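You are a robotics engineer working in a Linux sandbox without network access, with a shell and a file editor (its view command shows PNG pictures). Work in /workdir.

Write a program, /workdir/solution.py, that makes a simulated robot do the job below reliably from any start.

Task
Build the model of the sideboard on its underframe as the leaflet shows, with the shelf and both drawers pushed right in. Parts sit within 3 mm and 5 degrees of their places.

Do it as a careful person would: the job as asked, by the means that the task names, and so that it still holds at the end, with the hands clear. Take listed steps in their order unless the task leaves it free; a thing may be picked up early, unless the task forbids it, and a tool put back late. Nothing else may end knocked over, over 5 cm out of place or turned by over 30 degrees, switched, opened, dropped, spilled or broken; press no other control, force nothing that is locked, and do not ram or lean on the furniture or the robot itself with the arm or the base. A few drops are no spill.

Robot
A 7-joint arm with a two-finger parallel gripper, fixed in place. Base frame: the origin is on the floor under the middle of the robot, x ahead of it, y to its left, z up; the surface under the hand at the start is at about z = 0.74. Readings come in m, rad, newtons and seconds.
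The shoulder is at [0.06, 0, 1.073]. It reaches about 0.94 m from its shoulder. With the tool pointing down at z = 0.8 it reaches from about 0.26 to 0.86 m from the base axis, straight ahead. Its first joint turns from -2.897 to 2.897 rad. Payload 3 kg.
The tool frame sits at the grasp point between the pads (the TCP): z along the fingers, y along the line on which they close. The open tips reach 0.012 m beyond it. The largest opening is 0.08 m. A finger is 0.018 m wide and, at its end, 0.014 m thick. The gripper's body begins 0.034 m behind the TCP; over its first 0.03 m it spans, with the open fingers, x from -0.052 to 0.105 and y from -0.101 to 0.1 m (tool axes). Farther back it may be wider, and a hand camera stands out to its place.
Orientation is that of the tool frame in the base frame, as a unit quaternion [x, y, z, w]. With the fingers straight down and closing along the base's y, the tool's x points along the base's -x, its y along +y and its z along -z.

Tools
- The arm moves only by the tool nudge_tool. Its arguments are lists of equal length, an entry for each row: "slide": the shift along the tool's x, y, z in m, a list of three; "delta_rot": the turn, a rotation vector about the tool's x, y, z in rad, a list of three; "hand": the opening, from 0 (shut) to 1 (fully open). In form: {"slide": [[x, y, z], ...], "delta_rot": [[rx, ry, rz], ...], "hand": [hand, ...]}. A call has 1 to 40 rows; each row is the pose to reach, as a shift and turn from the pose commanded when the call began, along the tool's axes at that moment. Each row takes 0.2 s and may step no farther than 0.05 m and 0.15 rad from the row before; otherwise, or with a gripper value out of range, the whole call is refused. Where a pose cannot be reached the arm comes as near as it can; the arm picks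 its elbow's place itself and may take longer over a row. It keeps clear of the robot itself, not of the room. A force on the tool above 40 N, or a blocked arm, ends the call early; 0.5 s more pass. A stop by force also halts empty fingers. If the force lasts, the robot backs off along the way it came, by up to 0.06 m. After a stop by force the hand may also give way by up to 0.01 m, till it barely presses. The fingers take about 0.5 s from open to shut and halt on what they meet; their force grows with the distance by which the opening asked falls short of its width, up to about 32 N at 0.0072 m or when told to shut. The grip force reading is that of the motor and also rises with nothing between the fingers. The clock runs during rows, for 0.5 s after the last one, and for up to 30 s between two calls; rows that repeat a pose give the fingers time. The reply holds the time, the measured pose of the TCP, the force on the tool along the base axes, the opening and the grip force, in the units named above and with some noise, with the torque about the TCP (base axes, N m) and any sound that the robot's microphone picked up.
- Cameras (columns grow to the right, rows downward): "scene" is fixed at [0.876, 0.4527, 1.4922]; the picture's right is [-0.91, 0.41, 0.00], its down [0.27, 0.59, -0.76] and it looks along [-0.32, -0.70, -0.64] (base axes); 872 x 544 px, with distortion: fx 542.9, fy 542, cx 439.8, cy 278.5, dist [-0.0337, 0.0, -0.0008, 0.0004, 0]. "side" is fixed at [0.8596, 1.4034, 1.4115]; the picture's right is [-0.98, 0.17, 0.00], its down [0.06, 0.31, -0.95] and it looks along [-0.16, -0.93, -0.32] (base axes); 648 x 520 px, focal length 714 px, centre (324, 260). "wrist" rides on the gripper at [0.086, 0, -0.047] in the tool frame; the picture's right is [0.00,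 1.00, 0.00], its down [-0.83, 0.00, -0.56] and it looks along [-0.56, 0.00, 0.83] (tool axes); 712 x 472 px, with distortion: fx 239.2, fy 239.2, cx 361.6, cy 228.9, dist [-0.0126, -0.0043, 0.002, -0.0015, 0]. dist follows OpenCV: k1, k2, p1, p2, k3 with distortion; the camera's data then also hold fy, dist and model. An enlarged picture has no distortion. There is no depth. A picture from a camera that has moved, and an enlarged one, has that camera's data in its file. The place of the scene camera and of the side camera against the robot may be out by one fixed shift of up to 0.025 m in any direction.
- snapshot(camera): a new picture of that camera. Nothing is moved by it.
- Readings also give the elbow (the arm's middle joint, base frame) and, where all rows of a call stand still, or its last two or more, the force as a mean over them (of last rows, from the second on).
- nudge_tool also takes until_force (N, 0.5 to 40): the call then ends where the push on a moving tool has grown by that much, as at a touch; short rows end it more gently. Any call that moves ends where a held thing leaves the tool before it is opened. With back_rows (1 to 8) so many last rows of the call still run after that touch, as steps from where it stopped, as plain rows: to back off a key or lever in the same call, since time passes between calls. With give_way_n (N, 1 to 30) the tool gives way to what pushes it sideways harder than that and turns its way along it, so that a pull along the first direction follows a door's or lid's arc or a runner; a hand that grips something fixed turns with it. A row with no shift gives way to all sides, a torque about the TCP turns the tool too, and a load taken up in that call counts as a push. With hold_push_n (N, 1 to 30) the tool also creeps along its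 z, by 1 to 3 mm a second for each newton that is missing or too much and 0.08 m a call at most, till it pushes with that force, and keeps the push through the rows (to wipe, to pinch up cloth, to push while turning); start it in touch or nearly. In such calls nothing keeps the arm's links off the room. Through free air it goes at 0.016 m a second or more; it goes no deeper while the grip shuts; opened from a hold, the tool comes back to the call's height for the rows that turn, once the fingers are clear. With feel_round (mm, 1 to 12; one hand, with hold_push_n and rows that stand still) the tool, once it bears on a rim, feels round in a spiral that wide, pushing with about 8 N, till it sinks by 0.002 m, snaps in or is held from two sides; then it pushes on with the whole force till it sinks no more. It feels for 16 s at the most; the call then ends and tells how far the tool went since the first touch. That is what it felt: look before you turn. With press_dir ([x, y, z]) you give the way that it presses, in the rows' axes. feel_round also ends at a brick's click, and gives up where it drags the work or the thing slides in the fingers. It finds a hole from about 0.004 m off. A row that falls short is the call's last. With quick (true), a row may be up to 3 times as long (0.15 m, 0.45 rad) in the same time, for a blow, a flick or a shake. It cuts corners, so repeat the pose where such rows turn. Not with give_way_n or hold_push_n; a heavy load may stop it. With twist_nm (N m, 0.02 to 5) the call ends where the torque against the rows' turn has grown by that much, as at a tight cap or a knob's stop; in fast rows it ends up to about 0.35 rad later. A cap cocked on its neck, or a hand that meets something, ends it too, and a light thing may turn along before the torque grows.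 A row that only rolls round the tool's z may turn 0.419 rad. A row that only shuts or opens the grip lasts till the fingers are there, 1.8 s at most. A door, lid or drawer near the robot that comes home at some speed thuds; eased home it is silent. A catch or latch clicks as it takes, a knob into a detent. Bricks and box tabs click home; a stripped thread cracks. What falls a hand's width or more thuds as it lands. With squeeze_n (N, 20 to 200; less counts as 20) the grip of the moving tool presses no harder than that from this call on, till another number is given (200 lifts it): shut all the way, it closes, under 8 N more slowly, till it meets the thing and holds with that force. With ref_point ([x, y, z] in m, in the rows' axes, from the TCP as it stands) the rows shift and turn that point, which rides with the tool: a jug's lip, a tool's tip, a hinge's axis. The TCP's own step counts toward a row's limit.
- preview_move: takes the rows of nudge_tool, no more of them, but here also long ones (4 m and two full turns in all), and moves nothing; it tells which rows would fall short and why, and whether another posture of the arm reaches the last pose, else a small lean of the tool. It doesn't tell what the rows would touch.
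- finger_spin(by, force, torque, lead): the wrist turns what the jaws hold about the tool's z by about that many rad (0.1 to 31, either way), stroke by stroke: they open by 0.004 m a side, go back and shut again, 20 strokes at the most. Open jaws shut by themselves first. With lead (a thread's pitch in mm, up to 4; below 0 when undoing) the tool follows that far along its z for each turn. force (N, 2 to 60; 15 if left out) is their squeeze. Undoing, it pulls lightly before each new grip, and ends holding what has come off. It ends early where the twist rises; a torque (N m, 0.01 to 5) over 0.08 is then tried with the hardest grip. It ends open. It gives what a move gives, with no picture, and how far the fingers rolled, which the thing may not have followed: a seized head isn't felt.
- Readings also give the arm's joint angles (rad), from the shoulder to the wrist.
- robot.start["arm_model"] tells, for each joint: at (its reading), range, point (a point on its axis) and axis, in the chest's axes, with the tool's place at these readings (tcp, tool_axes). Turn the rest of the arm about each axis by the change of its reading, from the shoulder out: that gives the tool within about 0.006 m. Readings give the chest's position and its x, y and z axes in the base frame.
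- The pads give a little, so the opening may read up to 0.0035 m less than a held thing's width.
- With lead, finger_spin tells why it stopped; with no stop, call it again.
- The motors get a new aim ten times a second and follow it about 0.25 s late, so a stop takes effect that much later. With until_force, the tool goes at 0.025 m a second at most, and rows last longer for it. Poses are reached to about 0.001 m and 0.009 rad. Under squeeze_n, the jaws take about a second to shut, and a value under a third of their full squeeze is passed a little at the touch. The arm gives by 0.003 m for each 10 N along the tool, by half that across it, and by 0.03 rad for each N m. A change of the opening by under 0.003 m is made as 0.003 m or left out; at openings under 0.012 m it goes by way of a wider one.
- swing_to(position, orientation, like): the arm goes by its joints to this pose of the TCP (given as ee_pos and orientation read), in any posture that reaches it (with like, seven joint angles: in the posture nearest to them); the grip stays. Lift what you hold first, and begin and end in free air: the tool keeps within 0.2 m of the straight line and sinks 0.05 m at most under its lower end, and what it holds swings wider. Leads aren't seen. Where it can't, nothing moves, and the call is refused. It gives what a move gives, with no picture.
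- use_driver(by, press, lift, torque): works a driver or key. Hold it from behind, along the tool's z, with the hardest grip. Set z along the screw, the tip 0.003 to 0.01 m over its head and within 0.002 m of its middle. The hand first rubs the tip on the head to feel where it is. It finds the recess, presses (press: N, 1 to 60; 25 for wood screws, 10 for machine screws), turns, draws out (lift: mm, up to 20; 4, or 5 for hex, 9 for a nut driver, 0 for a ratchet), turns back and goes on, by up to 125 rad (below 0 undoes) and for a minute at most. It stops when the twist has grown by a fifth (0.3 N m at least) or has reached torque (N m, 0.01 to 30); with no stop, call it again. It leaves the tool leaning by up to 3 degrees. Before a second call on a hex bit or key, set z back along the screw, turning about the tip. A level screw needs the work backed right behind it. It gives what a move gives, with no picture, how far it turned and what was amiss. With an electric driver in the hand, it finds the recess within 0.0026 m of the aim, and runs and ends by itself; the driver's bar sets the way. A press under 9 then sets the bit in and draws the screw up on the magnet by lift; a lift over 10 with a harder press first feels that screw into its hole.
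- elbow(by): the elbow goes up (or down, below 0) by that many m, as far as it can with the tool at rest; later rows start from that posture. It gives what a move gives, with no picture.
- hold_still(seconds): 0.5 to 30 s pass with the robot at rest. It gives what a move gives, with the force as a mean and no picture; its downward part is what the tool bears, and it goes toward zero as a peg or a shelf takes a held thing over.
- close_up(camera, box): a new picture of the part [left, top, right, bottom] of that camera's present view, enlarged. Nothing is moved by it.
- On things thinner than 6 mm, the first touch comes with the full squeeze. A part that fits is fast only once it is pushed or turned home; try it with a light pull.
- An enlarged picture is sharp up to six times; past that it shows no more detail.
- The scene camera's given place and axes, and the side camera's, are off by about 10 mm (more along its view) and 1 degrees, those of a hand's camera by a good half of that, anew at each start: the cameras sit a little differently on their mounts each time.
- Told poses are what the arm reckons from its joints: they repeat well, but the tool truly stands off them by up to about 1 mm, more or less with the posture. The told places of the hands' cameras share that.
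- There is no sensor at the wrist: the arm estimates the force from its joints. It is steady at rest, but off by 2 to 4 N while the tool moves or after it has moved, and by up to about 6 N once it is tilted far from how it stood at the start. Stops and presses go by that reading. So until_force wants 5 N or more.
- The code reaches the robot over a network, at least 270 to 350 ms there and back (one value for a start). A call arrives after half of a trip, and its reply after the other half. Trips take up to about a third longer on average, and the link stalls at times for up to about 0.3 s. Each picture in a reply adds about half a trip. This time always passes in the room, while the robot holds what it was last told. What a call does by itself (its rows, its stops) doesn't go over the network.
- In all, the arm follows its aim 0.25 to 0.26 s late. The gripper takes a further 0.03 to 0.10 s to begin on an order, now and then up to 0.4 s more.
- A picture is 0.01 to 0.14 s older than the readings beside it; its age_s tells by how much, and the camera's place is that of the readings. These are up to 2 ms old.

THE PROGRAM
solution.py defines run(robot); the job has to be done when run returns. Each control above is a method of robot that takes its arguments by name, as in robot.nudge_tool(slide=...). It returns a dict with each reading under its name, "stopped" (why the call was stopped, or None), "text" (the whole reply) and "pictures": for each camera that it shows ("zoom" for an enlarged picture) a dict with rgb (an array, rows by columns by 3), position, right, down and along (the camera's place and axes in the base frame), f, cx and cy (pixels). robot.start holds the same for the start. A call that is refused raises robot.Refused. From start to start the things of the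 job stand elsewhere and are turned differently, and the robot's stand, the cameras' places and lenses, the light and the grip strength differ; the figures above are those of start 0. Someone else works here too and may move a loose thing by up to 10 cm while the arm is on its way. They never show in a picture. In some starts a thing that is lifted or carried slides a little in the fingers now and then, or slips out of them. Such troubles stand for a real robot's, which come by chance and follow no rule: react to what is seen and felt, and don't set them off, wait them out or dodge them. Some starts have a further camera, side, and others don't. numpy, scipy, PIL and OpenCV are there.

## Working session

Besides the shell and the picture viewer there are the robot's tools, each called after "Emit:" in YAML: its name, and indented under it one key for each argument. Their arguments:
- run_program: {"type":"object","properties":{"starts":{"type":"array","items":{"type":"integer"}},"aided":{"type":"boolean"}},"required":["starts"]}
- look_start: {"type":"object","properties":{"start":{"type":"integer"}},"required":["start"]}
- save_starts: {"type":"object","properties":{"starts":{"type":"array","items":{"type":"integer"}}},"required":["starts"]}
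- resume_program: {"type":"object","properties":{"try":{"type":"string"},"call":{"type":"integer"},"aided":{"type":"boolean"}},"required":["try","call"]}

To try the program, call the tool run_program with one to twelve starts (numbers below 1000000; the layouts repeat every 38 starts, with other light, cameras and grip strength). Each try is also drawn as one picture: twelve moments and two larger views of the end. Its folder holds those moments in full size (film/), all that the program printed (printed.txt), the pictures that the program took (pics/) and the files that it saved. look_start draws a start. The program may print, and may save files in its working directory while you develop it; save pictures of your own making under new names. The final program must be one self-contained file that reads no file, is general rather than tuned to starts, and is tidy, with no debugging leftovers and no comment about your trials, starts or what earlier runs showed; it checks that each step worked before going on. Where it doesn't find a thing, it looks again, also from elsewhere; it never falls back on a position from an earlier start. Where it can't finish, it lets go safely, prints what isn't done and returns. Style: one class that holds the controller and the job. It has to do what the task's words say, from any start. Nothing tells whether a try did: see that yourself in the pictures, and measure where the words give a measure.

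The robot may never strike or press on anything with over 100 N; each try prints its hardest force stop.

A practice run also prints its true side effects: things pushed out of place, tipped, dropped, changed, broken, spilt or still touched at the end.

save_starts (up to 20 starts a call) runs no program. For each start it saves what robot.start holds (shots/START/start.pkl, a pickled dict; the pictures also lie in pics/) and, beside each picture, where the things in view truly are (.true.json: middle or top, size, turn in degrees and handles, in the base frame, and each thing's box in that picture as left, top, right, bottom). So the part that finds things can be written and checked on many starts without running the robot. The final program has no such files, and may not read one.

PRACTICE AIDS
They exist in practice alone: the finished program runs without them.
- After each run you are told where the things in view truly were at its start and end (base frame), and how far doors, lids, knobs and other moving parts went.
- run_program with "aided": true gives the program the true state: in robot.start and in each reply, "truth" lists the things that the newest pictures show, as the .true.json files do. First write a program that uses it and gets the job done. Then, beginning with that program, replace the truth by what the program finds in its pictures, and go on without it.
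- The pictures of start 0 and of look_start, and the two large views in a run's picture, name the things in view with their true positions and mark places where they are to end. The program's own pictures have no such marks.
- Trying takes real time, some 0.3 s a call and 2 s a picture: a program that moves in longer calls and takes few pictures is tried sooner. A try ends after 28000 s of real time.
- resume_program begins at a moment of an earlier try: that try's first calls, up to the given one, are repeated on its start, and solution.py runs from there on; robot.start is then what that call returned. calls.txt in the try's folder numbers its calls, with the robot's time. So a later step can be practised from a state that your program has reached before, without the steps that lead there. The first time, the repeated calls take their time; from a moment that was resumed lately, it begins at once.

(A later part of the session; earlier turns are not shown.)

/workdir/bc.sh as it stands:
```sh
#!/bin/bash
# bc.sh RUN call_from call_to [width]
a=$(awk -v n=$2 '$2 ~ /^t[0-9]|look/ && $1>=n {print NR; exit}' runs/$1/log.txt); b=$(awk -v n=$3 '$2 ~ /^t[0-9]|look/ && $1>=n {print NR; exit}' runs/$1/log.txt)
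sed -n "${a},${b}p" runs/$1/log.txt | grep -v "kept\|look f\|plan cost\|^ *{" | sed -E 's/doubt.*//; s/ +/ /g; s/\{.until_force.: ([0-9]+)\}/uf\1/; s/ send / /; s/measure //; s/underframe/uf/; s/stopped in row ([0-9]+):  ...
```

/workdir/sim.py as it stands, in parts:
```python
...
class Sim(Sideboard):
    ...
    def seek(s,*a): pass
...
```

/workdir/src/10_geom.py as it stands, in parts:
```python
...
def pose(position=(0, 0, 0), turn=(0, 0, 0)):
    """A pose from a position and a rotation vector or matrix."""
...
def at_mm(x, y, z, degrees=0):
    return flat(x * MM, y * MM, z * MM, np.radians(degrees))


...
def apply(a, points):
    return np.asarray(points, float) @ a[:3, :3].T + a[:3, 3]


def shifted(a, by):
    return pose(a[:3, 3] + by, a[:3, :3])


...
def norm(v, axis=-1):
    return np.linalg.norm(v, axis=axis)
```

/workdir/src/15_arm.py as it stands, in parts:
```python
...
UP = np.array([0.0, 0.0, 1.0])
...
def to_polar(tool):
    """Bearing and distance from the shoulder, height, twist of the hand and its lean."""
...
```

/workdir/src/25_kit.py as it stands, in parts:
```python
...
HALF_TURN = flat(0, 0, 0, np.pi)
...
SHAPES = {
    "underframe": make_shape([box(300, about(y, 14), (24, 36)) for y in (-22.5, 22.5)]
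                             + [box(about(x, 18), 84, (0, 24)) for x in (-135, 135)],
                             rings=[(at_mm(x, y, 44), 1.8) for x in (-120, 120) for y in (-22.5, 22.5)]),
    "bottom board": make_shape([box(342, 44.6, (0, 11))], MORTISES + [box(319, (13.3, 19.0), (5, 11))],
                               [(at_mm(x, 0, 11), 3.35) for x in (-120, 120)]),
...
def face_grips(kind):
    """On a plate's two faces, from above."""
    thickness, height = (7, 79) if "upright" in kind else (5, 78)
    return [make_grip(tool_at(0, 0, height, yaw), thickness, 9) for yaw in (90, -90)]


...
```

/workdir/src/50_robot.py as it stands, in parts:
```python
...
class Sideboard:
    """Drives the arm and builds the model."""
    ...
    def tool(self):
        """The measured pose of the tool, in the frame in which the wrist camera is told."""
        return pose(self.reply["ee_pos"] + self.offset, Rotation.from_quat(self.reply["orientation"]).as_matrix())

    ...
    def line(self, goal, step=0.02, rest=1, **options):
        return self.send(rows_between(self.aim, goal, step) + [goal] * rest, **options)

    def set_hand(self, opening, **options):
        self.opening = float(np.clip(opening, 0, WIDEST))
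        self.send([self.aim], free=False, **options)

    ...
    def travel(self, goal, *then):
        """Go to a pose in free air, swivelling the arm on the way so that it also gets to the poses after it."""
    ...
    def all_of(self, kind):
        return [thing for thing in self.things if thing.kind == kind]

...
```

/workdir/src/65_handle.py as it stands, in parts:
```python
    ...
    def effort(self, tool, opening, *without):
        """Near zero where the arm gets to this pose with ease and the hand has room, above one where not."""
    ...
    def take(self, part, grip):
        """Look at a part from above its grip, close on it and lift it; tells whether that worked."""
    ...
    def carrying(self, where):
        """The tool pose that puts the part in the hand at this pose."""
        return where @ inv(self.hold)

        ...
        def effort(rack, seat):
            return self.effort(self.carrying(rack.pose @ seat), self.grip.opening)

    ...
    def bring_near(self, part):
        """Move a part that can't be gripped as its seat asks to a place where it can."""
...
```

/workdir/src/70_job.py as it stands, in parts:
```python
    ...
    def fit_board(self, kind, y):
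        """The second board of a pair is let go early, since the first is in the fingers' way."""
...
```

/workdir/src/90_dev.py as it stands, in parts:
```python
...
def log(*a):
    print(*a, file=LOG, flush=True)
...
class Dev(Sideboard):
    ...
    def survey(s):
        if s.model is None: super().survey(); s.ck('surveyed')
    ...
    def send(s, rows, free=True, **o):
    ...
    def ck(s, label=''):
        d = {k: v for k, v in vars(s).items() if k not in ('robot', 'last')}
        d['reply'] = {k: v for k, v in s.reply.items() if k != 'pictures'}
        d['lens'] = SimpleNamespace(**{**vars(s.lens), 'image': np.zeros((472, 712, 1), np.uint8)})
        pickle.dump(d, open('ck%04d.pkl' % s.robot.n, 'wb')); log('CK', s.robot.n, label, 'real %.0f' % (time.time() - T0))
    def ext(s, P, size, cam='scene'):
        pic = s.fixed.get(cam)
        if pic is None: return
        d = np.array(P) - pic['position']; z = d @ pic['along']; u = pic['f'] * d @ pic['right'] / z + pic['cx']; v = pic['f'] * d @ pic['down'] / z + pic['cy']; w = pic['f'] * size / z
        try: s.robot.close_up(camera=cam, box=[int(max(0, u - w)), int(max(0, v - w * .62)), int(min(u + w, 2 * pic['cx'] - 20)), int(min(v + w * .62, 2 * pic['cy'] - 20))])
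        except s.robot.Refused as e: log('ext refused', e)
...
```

```bash
cd /workdir; python3 dr.py 032 38 600; awk '/STEP 15/{f=1} /STEP 16/{f=0} f' runs/032_start38/log.txt | grep -n "NOTE\|MOUNT\|LOST\|locate\|CK" | cut -c1-170 | head -90
```

```text
== 38
5: n0.08 M SLIP ck133 s.86 M off0.4
13: M off2.4 M down M SLIP ck396 s.91 M off1.6
15: M SLIP ck460 s.91 n0.10 down n0.09 down M s.98 n0.09 down M s.82 M s.83 M s.82 M s.83 M s.84 M s.83 M s.81 M s.84 M s.83 M s.82 M s.83 M s.83 M
16: n0.06 down M miss@709 miss@711 miss@714 miss@716 down
2:MOUNT shelf effort 0.09 polar [-0.13  0.88  0.82  2.85 -0.26 -0.88]
6:     locate upright rack sup 0.73 n424 d [-0.19 -0.72 -0.69 | -0.2 6.6 2.0]
19:LOST stopped in row 25: the held thing left the tool; the commanded pose is now the measured one
20:CK 460 lost real 2265
32:NOTE seek shelf 0.91 [707.05 23.31 743.24 | 1747.9 742.0 -1748.2] w697
33:MOUNT shelf effort 15.39 polar [-0.05  0.6   0.75  0.85  0.5  -0.44]
34:NOTE near effort 0.10 [-9.80 0.00 62.50 | 0.0 1570.8 0.0] [ 0.02  0.63  0.75  0.79 -0.   -0.  ]
38:     locate shelf sup 0.79 n105 d [-0.13 -0.24 0.22 | -0.4 -0.7 0.4]
48:NOTE down lies [ 0.03  0.57  0.75  0.5   0.   -0.01] effort 0.09 then 0.09 [-303.39 -74.96 0.16 | -2.1 -4.4 -1887.8]
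59:MOUNT shelf effort 13.84 polar [ 0.04  0.58  0.75  3.64 -0.32  0.58]
60:NOTE near effort 0.09 [-12.70 0.00 62.50 | 0.0 2356.2 0.0] [ 0.03  0.57  0.76  0.5  -0.38  0.69]
64:     locate shelf sup 0.99 n80 d [-0.59 -0.81 0.39 | 0.3 -0.6 0.9]
74:NOTE down stands [-0.    0.53  0.8   2.63  0.38  0.69] effort 0.09 then 0.03 [-283.38 -97.31 0.27 | -3.0 -3.5 -1364.2]
85:MOUNT shelf effort 0.03 polar [ 0.    0.52  0.81 -0.52  0.45  0.79]
89:     locate shelf sup 0.15 n107 d [2.72 -1.26 -0.01 | -0.0 2.3 -10.4]
90:     locate shelf sup 0.17 n107 d [2.72 -8.08 0.00 | 0.1 1.9 -18.6]
100:NOTE seek shelf 0.98 [577.47 6.58 742.95 | -1930.6 511.0 1930.8] w837
101:MOUNT shelf effort 13.44 polar [ 0.09  0.46  0.75 -0.61 -0.38 -0.54]
102:NOTE near effort 0.09 [-12.70 0.00 62.50 | 0.0 2356.2 0.0] [ 0.03  0.5   0.76 -0.55  0.41  0.67]
106:     locate shelf sup 0.99 n80 d [0.32 0.03 0.21 | 0.3 0.3 0.1]
116:NOTE down stands [ 0.03  0.51  0.8  -1.07 -0.69 -0.38] effort 0.03 then 0.06 [-283.38 -97.31 0.27 | -4.1 1.9 1253.8]
133:MOUNT shelf effort 0.06 polar [ 0.01  0.52  0.81  2.09 -0.79 -0.45]
137:     locate shelf sup 0.55 n105 d [-0.31 0.23 0.10 | 0.0 -0.6 -5.8]
138:     locate shelf sup 0.55 n105 d [-0.31 0.22 0.10 | 0.0 -0.6 -5.8]
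148:NOTE seek shelf 0.82 [580.17 4.53 740.07 | -2.1 0.9 -1047.5] w630
149:MOUNT shelf effort 0.06 polar [ 0.01  0.52  0.81  2.08 -0.79 -0.44]
154:     locate shelf sup 0.51 n107 d [0.21 0.24 0.08 | 2.2 -0.5 4.4]
155:     locate shelf sup 0.51 n107 d [0.21 0.24 0.08 | 2.2 -0.5 4.4]
165:NOTE seek shelf 0.83 [579.93 4.57 740.02 | -2.8 3.8 -1050.0] w641
166:MOUNT shelf effort 0.06 polar [ 0.01  0.52  0.81  2.08 -0.79 -0.44]
170:     locate shelf sup 0.51 n105 d [-0.03 0.13 0.12 | 4.2 -2.5 5.9]
171:     locate shelf sup 0.51 n105 d [-0.03 0.13 0.12 | 4.2 -2.5 5.9]
181:NOTE seek shelf 0.82 [580.23 4.66 740.08 | -2.3 2.5 -1050.0] w630
182:MOUNT shelf effort 0.06 polar [ 0.01  0.52  0.81  2.08 -0.79 -0.44]
186:     locate shelf sup 0.54 n105 d [0.07 0.01 0.06 | 3.1 -1.7 2.8]
187:     locate shelf sup 0.54 n105 d [0.07 0.01 0.06 | 3.1 -1.7 2.8]
197:NOTE seek shelf 0.83 [580.14 4.45 739.98 | -3.3 1.8 -1047.8] w634
198:MOUNT shelf effort 0.06 polar [ 0.01  0.52  0.81  2.08 -0.79 -0.44]
202:     locate shelf sup 0.51 n105 d [0.12 -0.23 0.15 | 3.6 -0.5 3.8]
203:     locate shelf sup 0.51 n105 d [0.12 -0.23 0.15 | 3.6 -0.5 3.8]
213:NOTE seek shelf 0.84 [580.82 4.82 739.86 | 4.8 -2.6 -1047.5] w634
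214:MOUNT shelf effort 0.06 polar [ 0.01  0.52  0.81  2.08 -0.79 -0.45]
218:     locate shelf sup 0.55 n105 d [0.22 -0.68 0.29 | -5.1 -0.6 4.3]
219:     locate shelf sup 0.55 n105 d [0.22 -0.68 0.29 | -5.1 -0.6 4.3]
229:NOTE seek shelf 0.83 [580.18 4.47 740.22 | -2.8 1.8 -1047.3] w635
230:MOUNT shelf effort 0.06 polar [ 0.01  0.52  0.81  2.08 -0.79 -0.44]
234:     locate shelf sup 0.51 n105 d [0.07 -0.17 -0.07 | 3.2 -0.5 2.5]
235:     locate shelf sup 0.50 n105 d [0.05 -0.17 -0.07 | 3.2 -0.6 2.3]
245:NOTE seek shelf 0.81 [580.16 4.58 740.21 | -3.4 2.1 -1048.6] w629
246:MOUNT shelf effort 0.06 polar [ 0.01  0.52  0.81  2.08 -0.79 -0.44]
250:     locate shelf sup 0.51 n105 d [0.29 0.01 -0.07 | 3.9 -0.8 4.4]
251:     locate shelf sup 0.51 n105 d [0.30 0.01 -0.07 | 3.9 -0.8 4.0]
261:NOTE seek shelf 0.84 [580.72 4.91 739.91 | 8.3 -2.8 -1046.8] w642
262:MOUNT shelf effort 0.06 polar [ 0.01  0.52  0.81  2.08 -0.79 -0.45]
266:     locate shelf sup 0.53 n107 d [0.28 -0.83 0.25 | -8.2 -2.5 2.5]
267:     locate shelf sup 0.53 n107 d [0.28 -0.83 0.25 | -8.2 -2.5 2.5]
277:NOTE seek shelf 0.83 [580.81 4.81 740.00 | 6.6 -2.0 -1048.6] w634
278:MOUNT shelf effort 0.06 polar [ 0.01  0.52  0.81  2.08 -0.79 -0.44]
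282:     locate shelf sup 0.54 n105 d [0.07 -0.79 0.15 | -6.4 -2.0 4.8]
283:     locate shelf sup 0.54 n105 d [0.07 -0.79 0.15 | -6.4 -2.0 4.8]
293:NOTE seek shelf 0.82 [580.05 4.53 740.33 | -1.9 1.9 -1048.9] w632
294:MOUNT shelf effort 0.06 polar [ 0.01  0.52  0.81  2.08 -0.79 -0.44]
298:     locate shelf sup 0.52 n107 d [0.25 -0.08 -0.19 | 2.5 -1.5 4.3]
299:     locate shelf sup 0.52 n107 d [0.25 -0.08 -0.19 | 2.5 -1.5 4.3]
309:NOTE seek shelf 0.83 [580.51 4.31 740.35 | 1.8 -3.4 -1047.2] w637
310:MOUNT shelf effort 0.06 polar [ 0.01  0.52  0.81  2.08 -0.79 -0.45]
314:     locate shelf sup 0.54 n105 d [-0.04 -0.21 -0.21 | -3.0 1.3 2.1]
315:     locate shelf sup 0.54 n105 d [-0.04 -0.21 -0.21 | -3.0 1.3 2.1]
325:NOTE seek shelf 0.83 [580.46 4.80 739.97 | 1.0 0.3 -1048.4] w637
326:MOUNT shelf effort 0.06 polar [ 0.01  0.52  0.81  2.08 -0.79 -0.44]
330:     locate shelf sup 0.55 n105 d [0.30 -0.57 0.17 | -0.7 -1.3 2.0]
347:CK 640 shelf level real 3365
361:     locate underframe sup 0.76 n844 d [-0.22 0.45 0.52 | -2.4 -0.2 3.2]
366:     locate underframe sup 0.78 n909 d [0.16 -0.03 0.07 | -1.2 -0.6 -0.7]
391:     locate underframe sup 0.77 n1029 d [0.13 0.29 -0.21 | 1.3 -0.6 -1.2]
406:     locate underframe sup 0.86 n1213 d [-0.35 -0.55 0.21 | -5.2 -0.1 -0.1]
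410:CK 677 done 16 real 3499
```

```bash
cd /workdir; python3 dr.py 032 27 900; ./bc.sh 032_start27 361 440 200 | cut -c1-175
```

```text
== 27
11: M SLIP ck361 s.90 n0.09 down n0.12 down M s.95 n0.10 down n0.12 down M s.95 n0.10 down n0.12 down M s.95 n0.10 down n0.12 down M s.90 n0.11 down n0.12 down M s.90 n0.11 down n0.12 down M off0.4
15: M SLIP ck710 s.92 n0.09 down n0.08 down M
 362 n1 err [0.10 -0.20 0.00 | 0.5 1.9 0.0] F[0.77, -1.35, -0.07] w14.0 
 363 n5 err [-0.70 -0.50 -0.20 | 0.5 1.9 0.0] F[-0.4, -0.7, -0.1] w14.0 
 364 n14 err [0.59 0.15 0.41 | 3.1 3.2 1.4] F[0.24, -0.44, 0.85] w14.0 
 366 n12 err [-0.55 -0.18 -0.10 | -0.4 1.9 2.0] F[-0.55, -2.25, 0.45] w14.0 
 368 n12 err [0.27 0.21 -0.40 | 0.9 -8.0 2.1] F[0.14, -1.27, -0.33] w14.0 
NOTE seek door 0.90 [551.83 177.71 742.87 | -1612.5 -886.2 -1612.8] w731
MOUNT door effort 57.33 polar [ 0.43 0.59 0.74 -0.99 -0.86 1.32]
NOTE near effort 0.09 [9.80 0.00 76.00 | -2221.4 0.0 2221.4] [ 0.43 0.58 0.75 0.58 -0. -0. ]
 370 n13 err [0.27 -0.53 0.02 | -4.3 -4.4 -3.3] F[0.9, -0.7, 0.6] w80.0 
 locate door sup 0.94 n114 d [0.33 -0.70 -0.26 | 0.8 -0.4 1.8]
 372 n4 err [0.01 0.12 -0.21 | -3.5 -4.8 -5.1] F[-0.8, -1.1, 0.5] w80.0 
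 373 n3 uf9 err [0.01 0.32 0.09 | -3.5 -4.8 -5.1] F[0.0, -0.9, 0.5] w80.0 
 374 n6 err [0.11 0.42 0.79 | -1.0 -1.1 -5.1] F[0.8, -0.7, 2.1] w80.0 
 375 n2 err [-0.59 0.32 -0.50 | -0.2 1.6 -0.6] F[1.0, -1.7, -0.3] w80.0 
 376 n1 err [-0.29 0.12 0.00 | -1.0 -1.1 -0.6] F[0.72, -1.79, -0.49] w75.8 
 377 n6 err [-0.49 -0.18 0.10 | -0.2 1.6 -0.6] F[-0.5, -0.4, -1.1] w75.8 [112.39 -193.85 52.95 | -1339.5 -1119.6 -1336.1] 
 hold sup 0.78 w981 d(tool) [0.19 0.65 -0.04 | -1.2 -1.9 -5.4] 
NOTE down lies [ 0.38 0.52 0.75 -1.52 0. 0. ] effort 0.12 then 0.12 [78.69 -163.16 0.23 | 1.1 0.5 823.9]
 379 n24 err [0.21 0.43 -0.07 | -2.1 0.8 6.2] F[0.0, -1.9, 1.2] w75.8 [43.94 -131.15 42.90 | 1788.9 -692.9 1788.5] 
 hold sup 0.85 w1112 d(tool) [-0.07 0.19 0.22 | 1.9 0.7 -2.5] 
 381 n3 err [-0.49 -0.20 -0.44 | -3.3 1.1 -1.8] F[-1.1, -1.3, 1.4] w75.8 [43.93 -131.54 14.45 | 1782.8 -697.9 1783.4] 
 382 n3 uf10 err [-0.19 -0.30 -0.14 | -3.3 1.1 -0.2] F[-0.2, -0.9, 1.4] w75.8 [44.15 -131.61 5.75 | 1783.9 -696.6 1784.5] 
 383 n5 err [-0.19 0.20 0.36 | -3.3 1.1 -0.2] F[-0.6, -1.0, 1.6] w75.8 [43.96 -131.14 2.95 | 1783.9 -696.6 1784.5] 
 384 n1 err [-0.09 0.20 0.46 | -3.3 1.1 -0.2] F[-0.61, -0.98, 1.69] w80.0 
 385 n6 err [-0.29 -0.10 -0.14 | -3.3 1.1 -0.2] F[0.2, -1.9, 0.3] w80.0 
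MOUNT door effort 49.82 polar [0.38 0.52 0.74 0.06 1.57 0.09]
NOTE near effort 0.12 [12.70 0.00 76.00 | -2902.5 0.0 1202.2] [ 0.38 0.52 0.76 -1.52 0.78 0.04]
 386 n11 err [0.17 -0.31 0.30 | 2.8 1.1 3.0] F[0.4, -2.7, 0.1] w80.0 
 locate door sup 0.98 n88 d [-0.71 0.71 -0.07 | 0.1 0.1 -1.0]
 388 n5 err [-0.26 0.22 -0.14 | 2.8 1.0 3.9] F[-0.2, -2.9, -0.5] w80.0 
 389 n2 uf9 err [-0.06 0.42 -0.25 | 2.8 1.0 3.9] F[0.4, -3.9, 0.0] w80.0 
 390 n6 err [0.04 0.32 0.85 | 2.1 1.4 2.4] F[1.2, -4.2, 2.3] w80.0 
 391 n2 err [-0.26 0.22 -0.10 | 2.1 1.4 2.4] F[0.4, -4.1, -0.3] w80.0 
 392 n1 err [-0.16 0.32 0.00 | 2.1 1.4 2.4] F[0.29, -3.97, -0.23] w75.8 
 393 n6 err [-0.26 0.02 -0.00 | 2.1 1.4 2.4] F[0.2, -3.9, -1.7] w75.8 [43.21 -131.34 52.72 | 1787.4 -698.3 1784.8] 
 hold sup 0.99 w743 d(tool) [-0.30 0.63 -0.05 | 1.4 -1.5 -2.0] 
NOTE down stands [ 0.41 0.51 0.82 1.07 0.69 -0.37] effort 0.03 then 0.05 [78.69 -163.16 0.23 | 0.1 1.3 -1270.5]
 395 n25 err [0.14 -0.15 -0.54 | 0.0 -1.5 -3.0] F[1.3, -3.0, 0.0] w75.8 [79.05 -163.22 40.00 | 1.4 0.4 -1273.4] 
 hold sup 0.89 w708 d(tool) [-0.19 0.04 -0.02 | 1.1 -0.6 -0.9] 
 397 n3 err [0.11 0.02 -0.26 | -1.3 -2.1 -1.2] F[1.1, -1.9, 0.0] w75.8 [79.00 -163.13 12.26 | 1.3 -1.1 -1271.7] 
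 398 n3 uf10 err [0.41 0.12 0.54 | 0.5 -3.0 -3.1] F[1.4, -2.3, 0.3] w75.8 [79.26 -162.76 4.09 | 3.1 0.0 -1273.6] 
 399 n5 err [0.11 0.02 0.54 | 1.9 -1.7 -2.5] F[1.9, -2.2, 1.2] w75.8 [78.89 -162.91 0.80 | 2.7 2.0 -1273.0] 
 400 n1 err [0.11 0.02 0.44 | 1.9 -1.7 -2.5] F[1.68, -2.43, 0.17] w80.0 
 401 n6 err [-0.59 0.02 0.14 | 1.9 -1.7 -2.5] F[1.9, -2.8, -1.9] w80.0 
MOUNT door effort 0.05 polar [ 0.44 0.52 0.82 -0.52 0. -0. ]
 402 n19 err [0.26 -0.15 0.50 | -2.0 0.1 2.0] F[-1.24, -1.51, -0.48] w14.0 
 locate door sup 0.23 n102 d [-0.03 -0.86 -0.05 | -0.1 0.2 -2.9]
 locate door sup 0.21 n102 d [-0.03 -5.37 -0.03 | 0.5 0.0 -2.0]
 404 n11 err [-0.45 0.20 0.20 | 0.7 -1.9 -4.0] F[-0.82, -0.55, -0.19] w14.0 
 406 n12 err [-0.10 0.37 -0.34 | -0.9 3.9 -2.4] F[-0.66, -2.06, 0.36] w14.0 
 408 n12 err [0.55 -0.47 0.10 | 1.6 4.2 -0.1] F[0.7, -0.56, 0.06] w14.0 
NOTE seek door 0.95 [541.35 315.85 743.15 | 1263.4 1159.8 -1288.2] w732
MOUNT door effort 49.99 polar [ 0.47 0.53 0.74 -0.56 1.32 -0.82]
NOTE near effort 0.10 [-9.80 0.00 76.00 | 2221.4 0.0 2221.4] [ 0.47 0.53 0.75 1.01 -0.01 0.01]
 410 n15 err [-0.02 0.11 0.55 | 3.3 -0.2 -4.2] F[-0.6, -0.9, 0.3] w80.0 
 locate door sup 0.85 n114 d [0.30 -0.32 -0.35 | -0.7 1.5 1.3]
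 412 n4 err [0.22 0.33 -0.40 | 1.8 2.8 -5.5] F[-0.5, -0.6, 0.0] w80.0 
 413 n3 uf9 err [0.22 -0.07 -0.29 | 1.8 2.8 -5.5] F[-0.2, -0.7, -0.1] w80.0 
 414 n6 err [0.02 -0.27 0.81 | 1.6 -2.8 1.7] F[-0.9, -1.7, 2.9] w80.0 
 415 n2 err [0.12 -0.17 -0.10 | 1.8 2.9 4.5] F[-0.1, -0.5, 0.9] w80.0 
 416 n1 err [0.22 -0.27 -0.10 | 1.7 0.0 4.5] F[-0.15, -0.47, 0.91] w75.8 
 417 n6 err [-0.18 -0.07 -0.50 | 1.8 2.9 4.5] F[0.1, -1.0, -0.8] w75.8 [50.46 -70.45 52.72 | 971.3 1334.1 -995.6] 
 hold sup 0.87 w662 d(tool) [-0.14 0.25 0.55 | 0.3 -4.5 -0.2] 
NOTE down lies [ 0.38 0.52 0.75 1.63 -0. 0. ] effort 0.12 then 0.12 [78.69 -163.16 0.23 | 1.1 0.5 823.9]
 419 n11 err [0.26 0.03 -0.50 | -0.0 0.3 -0.7] F[-0.2, -1.3, 1.2] w75.8 [44.51 -131.09 42.60 | 584.9 1491.9 -584.7] 
 hold sup 0.89 w667 d(tool) [-0.35 0.16 0.31 | 1.9 -3.0 0.7] 
 421 n3 err [-0.18 -0.15 0.14 | 5.2 -1.2 -4.2] F[-1.0, -0.4, 0.6] w75.8 [44.31 -131.15 15.55 | 591.6 1493.7 -583.7] 
 422 n4 uf10 err [-0.38 -0.15 -0.16 | 5.2 -1.2 -4.2] F[0.2, -1.6, 1.1] w75.8 [44.12 -131.22 6.25 | 591.6 1493.7 -583.7] 
 423 n5 err [-0.38 -0.25 0.54 | 3.5 -0.1 -4.2] F[-0.3, -1.5, 1.8] w75.8 [44.15 -131.33 3.57 | 590.0 1493.3 -585.3] 
 424 n1 err [-0.18 -0.15 -0.36 | -4.3 2.5 -4.2] F[-0.87, -1.56, 1.54] w80.0 
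 425 n6 err [-0.38 0.05 -0.56 | -4.3 2.5 -4.2] F[-0.6, -0.9, -0.7] w80.0 
MOUNT door effort 49.82 polar [0.38 0.52 0.74 0.06 1.57 0.09]
NOTE near effort 0.12 [-12.70 0.00 76.00 | 0.0 2356.2 0.0] [ 0.38 0.52 0.76 -1.52 0.78 0.04]
 427 n30 err [-0.10 0.07 -0.04 | -1.8 -1.2 2.2] F[0.4, -2.4, 0.1] w80.0 
 locate door sup 0.99 n88 d [1.15 0.36 0.15 | -0.3 -0.1 -8.9]
 429 n5 err [0.17 0.19 -0.03 | -1.0 0.4 3.9] F[0.8, -4.0, -1.3] w80.0 
 430 n2 uf9 err [0.17 0.49 0.10 | -1.0 0.4 3.9] F[1.0, -2.8, -0.8] w80.0 
 431 n6 err [0.47 0.29 0.60 | -1.0 0.4 3.9] F[0.0, -3.3, 2.4] w80.0 
 432 n2 err [0.27 0.19 0.20 | -1.0 0.4 3.9] F[-0.2, -3.0, -0.5] w80.0 
 433 n1 err [0.27 0.19 0.20 | -2.6 1.4 4.5] F[-0.2, -3.07, -0.5] w75.6 
 434 n6 err [-0.03 -0.11 -0.00 | -2.6 1.4 4.5] F[0.0, -2.8, -2.2] w75.6 [44.98 -130.93 52.73 | 586.1 1491.5 -589.3] 
 hold sup 0.99 w740 d(tool) [-0.26 0.70 0.37 | -1.1 -1.2 -0.3] 
NOTE down stands [ 0.33 0.54 0.82 1.07 0.69 -0.38] effort 0.03 then 0.08 [130.13 -172.29 0.18 | 1.3 -0.0 1791.1]
 436 n25 err [-0.15 0.16 -0.41 | 0.0 -4.8 4.3] F[1.5, -2.8, -0.9] w75.6 [130.24 -172.11 40.07 | -1.3 -4.8 1795.4] 
 hold sup 0.92 w733 d(tool) [-0.18 -0.01 0.03 | -0.4 -0.5 0.6] 
 438 n3 err [-0.03 0.03 0.24 | 0.8 -2.0 -1.0] F[0.1, -3.1, -1.4] w75.6 [130.23 -172.17 12.73 | 1.1 -2.5 1790.1] 
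 439 n4 uf10 err [0.37 0.23 0.24 | 0.8 -2.0 -1.0] F[1.4, -3.4, -1.2] w75.6 [130.52 -171.82 3.73 | 1.1 -2.5 1790.1] 
 440 n5 err [0.47 0.33 0.24 | 0.8 -2.0 -1.0] F[1.5, -2.9, 0.1] w75.6 [130.57 -171.69 0.43 | 1.1 -2.5 1790.1] 
```

```bash
cd /workdir; python3 dr.py 032 26,28,30,32,34,36,37,40,41,42 500; for r in 36 41; do grep -A12 "LOST" runs/032_start$r/log.txt | grep -c x; grep "NOTE near\|NOTE seek\|NOTE down\|LOST" runs/032_start$r/log.txt | cut -c1-170; done; cat x/drops.py
```

```text
== 26
14: M SLIP ck334 s.92 M su su off1.5
== 28
== 30
== 32
== 34
== 36
7: M SLIP ck188 s.95 n3.61 DRAG s.94 n0.13 M off0.0
11: M SLIP ck330 s.90 n0.09 M off0.4
14: M SLIP ck489 s.26 s.46
== 37
== 40
== 41
1: M SLIP ck50 s.92 M off0.5
4: M SLIP ck116 s.83 M off0.5
12: M SLIP ck323 s.94 n8.19 DRAG s.95 n0.37 M SLIP ck373 s.74 s.72 M off0.3
13: M su SLIP ck439 s.90 M off1.3
== 42
0
NOTE seek bottom board 0.94 [385.79 -91.99 739.99 | 1.1 -2.4 -1563.5] w4495
NOTE near effort 0.09 [-105.00 0.00 18.50 | 3141.6 -0.0 0.0] [ 0.04  0.33  0.76  1.54 -0.   -0.  ]
NOTE down lies [-0.25  0.37  0.76  1.71 -0.   -0.  ] effort 0.10 then 0.11 [309.32 -83.54 0.23 | -0.6 0.6 124.3]
LOST stopped in row 10: the held thing left the tool; the commanded pose is now the measured one
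NOTE seek wide panel 0.95 [466.07 376.26 742.51 | 1169.1 -1233.6 1169.3] w825
NOTE near effort 3.61 [9.80 0.00 76.00 | -2221.4 0.0 2221.4] [ 0.72  0.54  0.75  0.79 -0.    0.  ]
NOTE seek wide panel 0.94 [444.38 257.49 742.18 | -1251.4 -1181.4 -1252.3] w831
NOTE near effort 0.13 [9.80 0.00 76.00 | -0.0 -1570.8 -0.0] [ 0.62  0.47  0.75  0.89 -0.   -0.  ]
LOST stopped in row 15: the held thing left the tool; the commanded pose is now the measured one
NOTE seek door 0.90 [482.01 -155.69 742.70 | -2213.5 16.0 2215.0] w730
NOTE near effort 0.09 [-9.80 0.00 76.00 | 2221.4 0.0 2221.4] [-0.42  0.38  0.75  0.41 -0.    0.  ]
LOST stopped in row 2: the held thing left the tool; the commanded pose is now the measured one
NOTE seek top board 0.26 [503.50 100.14 740.41 | 0.6 -0.1 -1798.5] w-113
NOTE seek top board 0.46 [248.56 11.94 740.69 | -42.4 -40.9 1570.9] w580
0
LOST stopped in row 7: the held thing left the tool; the commanded pose is now the measured one
NOTE seek bottom board 0.92 [488.47 -107.16 740.12 | -0.9 -0.2 619.2] w3875
LOST stopped in row 6: the held thing left the tool; the commanded pose is now the measured one
NOTE seek upright 0.83 [775.94 3.51 747.92 | -2.0 -10.0 -869.4] w578
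LOST stopped in row 31: the held thing left the tool; the commanded pose is now the measured one
NOTE seek door 0.94 [369.12 -233.56 742.31 | -1892.3 -563.8 -1893.0] w924
NOTE near effort 8.19 [9.80 0.00 47.00 | -0.0 -1570.8 -0.0] [-0.54  0.41  0.75  1.12  0.   -0.  ]
NOTE seek door 0.95 [420.10 -147.85 742.87 | 452.6 -1522.5 453.1] w847
NOTE near effort 0.37 [9.80 0.00 76.00 | -0.0 -1570.8 -0.0] [-0.57  0.35  0.75  1.15 -0.    0.  ]
LOST stopped in row 6: the held thing left the tool; the commanded pose is now the measured one
NOTE seek door 0.74 [733.11 53.46 742.66 | -234.4 116.0 2263.8] w270
NOTE seek door 0.72 [730.85 55.91 748.08 | -187.6 86.5 2257.5] w556
LOST stopped in row 6: the held thing left the tool; the commanded pose is now the measured one
NOTE seek top board 0.90 [170.59 -290.08 739.64 | -1.9 0.1 745.3] w2899
NOTE near effort 0.06 [0.00 0.00 33.00 | 2221.4 2221.4 0.0] [-1.06  0.52  0.77  1.85 -0.   -0.  ]
NOTE down lies [-1.25  0.46  0.77  2.74 -0.   -0.01] effort 0.08 then 0.36 [320.87 -63.89 -0.82 | 0.9 2.2 -790.3]
def true_of(s, kind, near):
    T=[t for t in (s.truth.get('things',[]) if isinstance(s.truth,dict) else s.truth) if kind.split()[-1] in t['name'] or 'panel' in kind and 'back' in t['name']]
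    if not T: return None
    t=min(T,key=lambda t:norm(np.subtract(t['centre'],near)))
    return '%s miss %.1f tilt %s z %s'%(t['name'],norm(np.subtract(t['centre'],near))*1e3,t.get('tilt'),t.get('foot_top_z'))
class Drop(Dev):
    fuse=None
    def take(s, part, grip):
        if s.done not in s.tried:
            s.tried.add(s.done)
            if s.rng.random()<P_DROP[s.done]: s.fuse=int(s.rng.integers(4,33))
        return super().take(part, grip)
    def enter(s,*a):
        s.fuse=None; return super().enter(*a)
    def let_go(s,*a,**k):
        s.fuse=None; return super().let_go(*a,**k)
    def send(s, rows, free=True, **o):
        if s.held and s.fuse is not None and free and not o and s.opening==0:
            if len(rows)>s.fuse:
                k=s.fuse; s.fuse=None; a=max(0,k-4)
                if a: super().send(rows[:a])
                steps=[inv(s.aim)@r for r in (rows+rows[-1:]*2)[a:k+2]]
                s.reply=s.robot.nudge_tool(slide=[x[:3,3].tolist() for x in steps],delta_rot=[rotvec(x).tolist() for x in steps],hand=[0]*(len(steps)-2)+[s.grip.opening/WIDEST]*2)
                s.held.pose=s.tool()@s.hold
                log('LOST forced', s.held.kind, 'at', (apply(inv(s.model.pose)@s.held.pose,SHAPES[s.held.kind].hull.mean(0))*1e3).round())
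                s.held,s.aim,s.aim_doubt=None,s.tool(),1.0
                raise Lost
            s.fuse-=len(rows)
        return super().send(rows, free, **o)
    def seek(s, base, *likely):
        try: super().seek(base, *likely)
        finally:
            c=apply(base.pose,SHAPES[base.kind].hull.mean(0))
            s.truth=s.robot.snapshot(camera='wrist').get('truth',[])
            log('NOTE true', true_of(s,base.kind,c), 'at', (apply(inv(s.model.pose),c)*1e3).round(), 'r %.2f'%norm((c-SHOULDER)[:2]), 'pic', s.robot.n+1); s.ext(c,0.2)
    def mount(s,kind,*a,**k):
        try: super().mount(kind,*a,**k)
        except Stuck as e:
            log('NOTE STUCK',e); print('STUCK',s.done,e); s.ext(s.model.pose[:3,3]+[0,0,0.08],0.35)
            s.fails+=1
            if s.done in (0,1) or s.held or s.fails>2: raise
P_DROP=[.3,.3]+[.6]*11+[.6]*5
def main(s):
    s.__class__=Drop; s.tried=set(); s.fails=0; s.rng=np.random.default_rng(int(abs(sum(s.robot.start['pictures']['scene']['position']))*1e6)%100000)
    s.build()
    s.ext(s.model.pose[:3,3]+[0,0,0.08],0.22)
```

```bash
cd /workdir; cp -r src old/src_033a; cat x/full.py; cat build.py; cat > x/stand.py <<'EOF'
def tr(s, part, label):
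    r=s.robot.snapshot(camera='scene').get('truth',[])
    T=r.get('things',[]) if isinstance(r,dict) else r
    c=apply(part.pose,SHAPES[part.kind].hull.mean(0))
    T=[t for t in T if 'door' in t['name']]
    t=min(T,key=lambda t:norm(np.subtract(t['centre'],c))) if T else None
    log('NOTE TR',label,t and {k:t[k] for k in t if k in('centre','tilt','foot_top_z','turn')},'thought',c.round(4).tolist())
    return t
class Exp(Dev):
    mode=0
    def best_slot(s): return None
    def let_go(s,base=None,seat=None,away=UP*0.07):
        part=s.held; stands=abs((s.tool()@s.hold)[2,2])>0.9
        if not stands: return super().let_go(base,seat,away)
        part.pose=s.tool()@s.hold; c=part.pose[:3,3]+[0,0,0.05]
        log('NOTE mode',s.mode,'tool x',s.tool()[:3,0],'z',s.tool()[:3,2])
        tr(s,part,'held'); s.ext(c,0.12)
        s.held=None; part.base=None
        s.set_hand(s.grip.opening); tr(s,part,'opened')
        s.send([s.aim]*3,free=False); tr(s,part,'waited'); s.ext(c,0.12)
        for h in (0.01,0.02,0.04):
            s.line(shifted(s.aim,UP*h),0.015); tr(s,part,'up')
def main(s):
    s.__class__=Exp; s.survey()
    door=s.all_of('door')[0]
    s.take(door,min(face_grips('door'),key=lambda g:s.effort(door.pose@g.pose,g.opening,door)))
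    spot=s.model.pose@at_mm(80,-150,3,90)@pose(turn=(0,0.15,0))
    spot=min((spot,spot@HALF_TURN),key=lambda w:abs(to_polar(s.carrying(w))[3]))
    s.travel(s.carrying(shifted(spot,UP*0.03))); s.line(s.carrying(spot)); Sideboard.let_go(s)
    door.handled=True
    for k in range(5):
        s.seek(door)
        if door.pose[2,2]>0.9:
            log('NOTE stands'); 
            s.take(door,min(face_grips('door'),key=lambda g:s.effort(door.pose@g.pose,g.opening,door)))
            spot=min((spot,spot@HALF_TURN),key=lambda w:abs(to_polar(s.carrying(w))[3]))
            s.travel(s.carrying(shifted(spot,UP*0.03))); s.line(s.carrying(spot)); Sideboard.let_go(s); s.seek(door)
        s.ck('lying')
        for _ in range(3):
            if door.pose[2,2]<0.9: s.bring_near(door)
        if k==2: break
EOF
python3 build.py x/stand.py
```

```text
def main(s):
    s.build()
    s.ext(s.model.pose[:3,3]+[0,0,0.08],0.22)
import sys,glob,os
src=''.join(open(f).read() for f in sorted(glob.glob('/workdir/src/[0-8]*.py')))
if sys.argv[1]=='final':
    src=''.join(l for l in src.splitlines(True) if '#DEV' not in l).rstrip()+'\n'
else:
    src+='\n'+open('/workdir/src/90_dev.py').read()+'\n'+open(sys.argv[1]).read()
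compile(src,'solution.py','exec'); open('/workdir/solution.py','w').write(src)
```

Emit:
run_program:
  starts: [27]
  aided: true

```text
start 27: the program ran to its end; ended at 384 s after 197 calls; force stops 0; side effects: none; picture: runs/033_start27/film.png
truly, at the start (base frame, m): model underframe middle [0.518, 0.4, 0.762], turned 158.0 degrees; bottom board middle [0.208, 0.487, 0.746], turned -46.0 degrees; top board middle [0.162, 0.384, 0.746], turned -40.0 degrees; bottom board middle [0.537, 0.167, 0.746], turned 134.0 degrees; top board middle [0.435, 0.136, 0.746], turned -49.0 degrees; upright middle [0.226, 0.711, 0.801], turned -117.0 degrees; upright middle [0.242, 0.743, 0.801], turned -117.0 degrees; grooved upright middle [0.195, 0.649, 0.801], turned -117.0 degrees; grooved upright middle [0.21, 0.68, 0.801], turned -117.0 degrees; upright middle [0.258, 0.774, 0.801], turned -117.0 degrees; wide back panel middle [0.777, 0.168, 0.795], turned -33.0 degrees; narrow back panel middle [0.796, 0.198, 0.795], turned -33.0 degrees; narrow back panel middle [0.815, 0.227, 0.795], turned -33.0 degrees; wide back panel middle [0.834, 0.257, 0.795], turned -33.0 degrees; striped model door middle [0.74, 0.109, 0.795], turned -33.0 degrees; striped model door middle [0.758, 0.139, 0.795], turned -33.0 degrees
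truly, at the end (base frame, m): model underframe middle [0.518, 0.4, 0.762], turned 158.0 degrees; bottom board middle [0.208, 0.487, 0.746], turned -46.0 degrees; top board middle [0.162, 0.384, 0.746], turned -40.0 degrees; bottom board middle [0.537, 0.167, 0.746], turned 134.0 degrees; top board middle [0.435, 0.136, 0.746], turned -49.0 degrees; upright middle [0.226, 0.711, 0.801], turned -117.0 degrees; upright middle [0.242, 0.743, 0.801], turned -117.0 degrees; grooved upright middle [0.195, 0.649, 0.801], turned -117.0 degrees; grooved upright middle [0.21, 0.68, 0.801], turned -117.0 degrees; upright middle [0.258, 0.774, 0.801], turned -117.0 degrees; wide back panel middle [0.777, 0.168, 0.795], turned -33.0 degrees; narrow back panel middle [0.796, 0.198, 0.795], turned -33.0 degrees; narrow back panel middle [0.815, 0.227, 0.795], turned -33.0 degrees; wide back panel middle [0.834, 0.257, 0.795], turned -33.0 degrees; striped model door middle [0.529, 0.52, 0.742], turned -132.0 degrees; striped model door middle [0.758, 0.139, 0.795], turned -33.0 degrees
```

```bash
cd /workdir; grep "NOTE\|CK" runs/033_start27/log.txt | cut -c1-220; cat runs/033_start27/printed.txt | tail; ls runs/033_start27/pics | grep zoom | grep png
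```

```text
CK 20 surveyed real 86
NOTE seek door 0.95 [572.32 324.74 743.35 | 1475.4 1003.4 -1497.0] w714
CK 37 lying real 155
NOTE near effort 0.09 [-9.80 0.00 76.00 | 2221.4 0.0 2221.4] [ 0.48  0.55  0.75  0.7  -0.    0.01]
NOTE down lies [ 0.88  0.7   0.75 -1.61  0.    0.  ] effort 0.12 then 1.87 [-35.69 115.37 0.41 | -1.5 0.2 -1917.7]
NOTE near effort 0.12 [-9.80 0.00 76.00 | 0.0 1570.8 0.0] [ 0.88  0.7   0.75  1.53 -0.    0.  ]
NOTE down lies [0.88 0.7  0.75 1.53 0.   0.  ] effort 0.12 then 1.87 [-35.69 115.37 0.41 | -1.5 0.2 -1917.7]
NOTE near effort 0.12 [-9.80 0.00 76.00 | 0.0 1570.8 0.0] [ 0.88  0.7   0.75  1.53 -0.    0.  ]
NOTE down lies [0.88 0.7  0.75 1.52 0.   0.  ] effort 0.12 then 1.87 [-35.69 115.37 0.41 | -1.5 0.2 -1917.7]
NOTE seek door 0.97 [493.48 552.27 742.72 | 571.6 1493.8 -571.2] w814
CK 92 lying real 278
NOTE near effort 0.12 [-9.80 0.00 76.00 | 0.0 1570.8 0.0] [ 0.8   0.7   0.75 -1.53 -0.   -0.  ]
NOTE down lies [0.88 0.7  0.75 1.53 0.   0.  ] effort 0.12 then 1.87 [-35.69 115.37 0.41 | -1.5 0.2 -1917.7]
NOTE near effort 0.12 [-9.80 0.00 76.00 | 0.0 1570.8 0.0] [ 0.88  0.7   0.75  1.53 -0.    0.  ]
NOTE down lies [0.88 0.7  0.75 1.52 0.   0.  ] effort 0.12 then 1.87 [-35.69 115.37 0.41 | -1.5 0.2 -1917.7]
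NOTE near effort 0.12 [-9.80 0.00 76.00 | 0.0 1570.8 0.0] [ 0.88  0.7   0.75  1.53 -0.    0.  ]
NOTE down lies [ 0.88  0.7   0.75  1.53 -0.    0.  ] effort 0.12 then 1.87 [-35.69 115.37 0.41 | -1.5 0.2 -1917.7]
NOTE seek door 0.97 [494.41 552.55 742.81 | 571.5 1494.1 -570.8] w818
CK 148 lying real 400
NOTE near effort 0.12 [-9.80 0.00 76.00 | 0.0 1570.8 0.0] [ 0.8   0.7   0.75 -1.53 -0.   -0.  ]
NOTE down lies [0.88 0.7  0.75 1.52 0.   0.  ] effort 0.12 then 1.87 [-35.69 115.37 0.41 | -1.5 0.2 -1917.7]
NOTE near effort 0.12 [-9.80 0.00 76.00 | 0.0 1570.8 0.0] [ 0.88  0.7   0.75  1.53 -0.    0.  ]
NOTE down lies [0.88 0.7  0.75 1.53 0.   0.  ] effort 0.12 then 1.87 [-35.69 115.37 0.41 | -1.5 0.2 -1917.7]
NOTE near effort 0.12 [-9.80 0.00 76.00 | 0.0 1570.8 0.0] [ 0.88  0.7   0.75  1.53 -0.    0.  ]
NOTE down lies [0.88 0.7  0.75 1.53 0.   0.  ] effort 0.12 then 1.87 [-35.69 115.37 0.41 | -1.5 0.2 -1917.7]
029_zoom.png
```

```bash
cd /workdir; python3 - <<'EOF'
t=open('x/stand.py').read()
t=t.replace("s.survey()\n","s.survey()\n    if not s.resumed:\n        s.fit_board('bottom board',22.5); s.fit_board('bottom board',-22.5); s.ck('boards')\n")
open('x/stand.py','w').write(t)
EOF
python3 build.py x/stand.py
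```

```text
(no output)
```

Emit:
run_program:
  starts: [27]
  aided: true

```text
start 27: the program ran to its end; ended at 120 s after 54 calls; force stops 0; side effects: none; picture: runs/034_start27/film.png
truly, at the start (base frame, m): model underframe middle [0.518, 0.4, 0.762], turned 158.0 degrees; bottom board middle [0.208, 0.487, 0.746], turned -46.0 degrees; top board middle [0.162, 0.384, 0.746], turned -40.0 degrees; bottom board middle [0.537, 0.167, 0.746], turned 134.0 degrees; top board middle [0.435, 0.136, 0.746], turned -49.0 degrees; upright middle [0.226, 0.711, 0.801], turned -117.0 degrees; upright middle [0.242, 0.743, 0.801], turned -117.0 degrees; grooved upright middle [0.195, 0.649, 0.801], turned -117.0 degrees; grooved upright middle [0.21, 0.68, 0.801], turned -117.0 degrees; upright middle [0.258, 0.774, 0.801], turned -117.0 degrees; wide back panel middle [0.777, 0.168, 0.795], turned -33.0 degrees; narrow back panel middle [0.796, 0.198, 0.795], turned -33.0 degrees; narrow back panel middle [0.815, 0.227, 0.795], turned -33.0 degrees; wide back panel middle [0.834, 0.257, 0.795], turned -33.0 degrees; striped model door middle [0.74, 0.109, 0.795], turned -33.0 degrees; striped model door middle [0.758, 0.139, 0.795], turned -33.0 degrees
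truly, at the end (base frame, m): model underframe middle [0.519, 0.4, 0.762], turned 158.0 degrees; bottom board middle [0.208, 0.487, 0.746], turned -46.0 degrees; top board middle [0.162, 0.384, 0.746], turned -40.0 degrees; bottom board middle [0.528, 0.421, 0.781], turned 158.0 degrees; top board middle [0.435, 0.136, 0.746], turned -49.0 degrees; upright middle [0.226, 0.711, 0.801], turned -117.0 degrees; upright middle [0.242, 0.743, 0.801], turned -117.0 degrees; grooved upright middle [0.195, 0.649, 0.801], turned -117.0 degrees; grooved upright middle [0.21, 0.68, 0.801], turned -117.0 degrees; upright middle [0.258, 0.774, 0.801], turned -117.0 degrees; wide back panel middle [0.777, 0.168, 0.795], turned -33.0 degrees; narrow back panel middle [0.796, 0.198, 0.795], turned -33.0 degrees; narrow back panel middle [0.815, 0.227, 0.795], turned -33.0 degrees; wide back panel middle [0.834, 0.257, 0.795], turned -33.0 degrees; striped model door middle [0.74, 0.109, 0.795], turned -33.0 degrees; striped model door middle [0.758, 0.139, 0.795], turned -33.0 degrees

  File "solution.py", line 1632, in mount
    if self.take(part, grip) and not (misplaced or self.has_slid()) and put_in(part, seat):
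                                                                        ~~~~~~^^^^^^^^^^^^
  File "solution.py", line 1664, in put_in
    and self.sits_well(part, (0.5, 0.5, 2, 10, 10, 4), (0, 0, 6, 0, 40, 0)))
        ~~~~~~~~~~~~~~^^^^^^^^^^^^^^^^^^^^^^^^^^^^^^^^^^^^^^^^^^^^^^^^^^^^^
  File "solution.py", line 1471, in sits_well
    part.pose = part.base.pose @ part.seat
                ^^^^^^^^^^^^^^
AttributeError: 'NoneType' object has no attribute 'pose'
```

```bash
cd /workdir; grep "NOTE\|CK" runs/034_start27/log.txt | cut -c1-220; cat runs/034_start27/printed.txt | tail; ls runs/034_start27/pics | grep zoom | grep png
```

```text
CK 20 surveyed real 83
NOTE mode 0 tool x [-0.93  0.37  0.  ] z [ 0.  0. -1.]
NOTE TR held {'centre': [0.758, 0.139, 0.795], 'tilt': 0, 'foot_top_z': [0.748, 0.842]} thought [0.5284, 0.4218, 0.7816]
NOTE TR opened {'centre': [0.758, 0.139, 0.795], 'tilt': 0, 'foot_top_z': [0.748, 0.842]} thought [0.5284, 0.4218, 0.7816]
NOTE TR waited {'centre': [0.758, 0.139, 0.795], 'tilt': 0, 'foot_top_z': [0.748, 0.842]} thought [0.5284, 0.4218, 0.7816]
NOTE TR up {'centre': [0.758, 0.139, 0.795], 'tilt': 0, 'foot_top_z': [0.748, 0.842]} thought [0.5284, 0.4218, 0.7816]
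NOTE TR up {'centre': [0.758, 0.139, 0.795], 'tilt': 0, 'foot_top_z': [0.748, 0.842]} thought [0.5284, 0.4218, 0.7816]
NOTE TR up {'centre': [0.758, 0.139, 0.795], 'tilt': 0, 'foot_top_z': [0.748, 0.842]} thought [0.5284, 0.4218, 0.7816]
    if self.take(part, grip) and not (misplaced or self.has_slid()) and put_in(part, seat):
                                                                        ~~~~~~^^^^^^^^^^^^
  File "solution.py", line 1664, in put_in
    and self.sits_well(part, (0.5, 0.5, 2, 10, 10, 4), (0, 0, 6, 0, 40, 0)))
        ~~~~~~~~~~~~~~^^^^^^^^^^^^^^^^^^^^^^^^^^^^^^^^^^^^^^^^^^^^^^^^^^^^^
  File "solution.py", line 1471, in sits_well
    part.pose = part.base.pose @ part.seat
                ^^^^^^^^^^^^^^
AttributeError: 'NoneType' object has no attribute 'pose'

054_zoom.png
059_zoom.png
```

```bash
cd /workdir; sed -i 's/stands=abs((s.tool()@s.hold)\[2,2\])>0.9/stands=abs((s.tool()@s.hold)[2,2])>0.9 and base is None/' x/stand.py; python3 build.py x/stand.py
```

```text
(no output)
```

Emit:
run_program:
  starts: [27]
  aided: true

```text
start 27: the program ran to its end; ended at 512 s after 261 calls; force stops 0; side effects: none; picture: runs/035_start27/film.png
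truly, at the start (base frame, m): model underframe middle [0.518, 0.4, 0.762], turned 158.0 degrees; bottom board middle [0.208, 0.487, 0.746], turned -46.0 degrees; top board middle [0.162, 0.384, 0.746], turned -40.0 degrees; bottom board middle [0.537, 0.167, 0.746], turned 134.0 degrees; top board middle [0.435, 0.136, 0.746], turned -49.0 degrees; upright middle [0.226, 0.711, 0.801], turned -117.0 degrees; upright middle [0.242, 0.743, 0.801], turned -117.0 degrees; grooved upright middle [0.195, 0.649, 0.801], turned -117.0 degrees; grooved upright middle [0.21, 0.68, 0.801], turned -117.0 degrees; upright middle [0.258, 0.774, 0.801], turned -117.0 degrees; wide back panel middle [0.777, 0.168, 0.795], turned -33.0 degrees; narrow back panel middle [0.796, 0.198, 0.795], turned -33.0 degrees; narrow back panel middle [0.815, 0.227, 0.795], turned -33.0 degrees; wide back panel middle [0.834, 0.257, 0.795], turned -33.0 degrees; striped model door middle [0.74, 0.109, 0.795], turned -33.0 degrees; striped model door middle [0.758, 0.139, 0.795], turned -33.0 degrees
truly, at the end (base frame, m): model underframe middle [0.519, 0.4, 0.762], turned 158.0 degrees; bottom board middle [0.511, 0.379, 0.781], turned -22.0 degrees; top board middle [0.162, 0.384, 0.746], turned -40.0 degrees; bottom board middle [0.528, 0.421, 0.781], turned 158.0 degrees; top board middle [0.435, 0.136, 0.746], turned -49.0 degrees; upright middle [0.226, 0.711, 0.801], turned -117.0 degrees; upright middle [0.242, 0.743, 0.801], turned -117.0 degrees; grooved upright middle [0.195, 0.649, 0.801], turned -117.0 degrees; grooved upright middle [0.21, 0.68, 0.801], turned -117.0 degrees; upright middle [0.258, 0.774, 0.801], turned -117.0 degrees; wide back panel middle [0.777, 0.168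, 0.795], turned -33.0 degrees; narrow back panel middle [0.796, 0.198, 0.795], turned -33.0 degrees; narrow back panel middle [0.815, 0.227, 0.795], turned -33.0 degrees; wide back panel middle [0.834, 0.257, 0.795], turned -33.0 degrees; striped model door middle [0.533, 0.22, 0.787], turned -95.0 degrees; striped model door middle [0.758, 0.139, 0.795], turned -33.0 degrees
```

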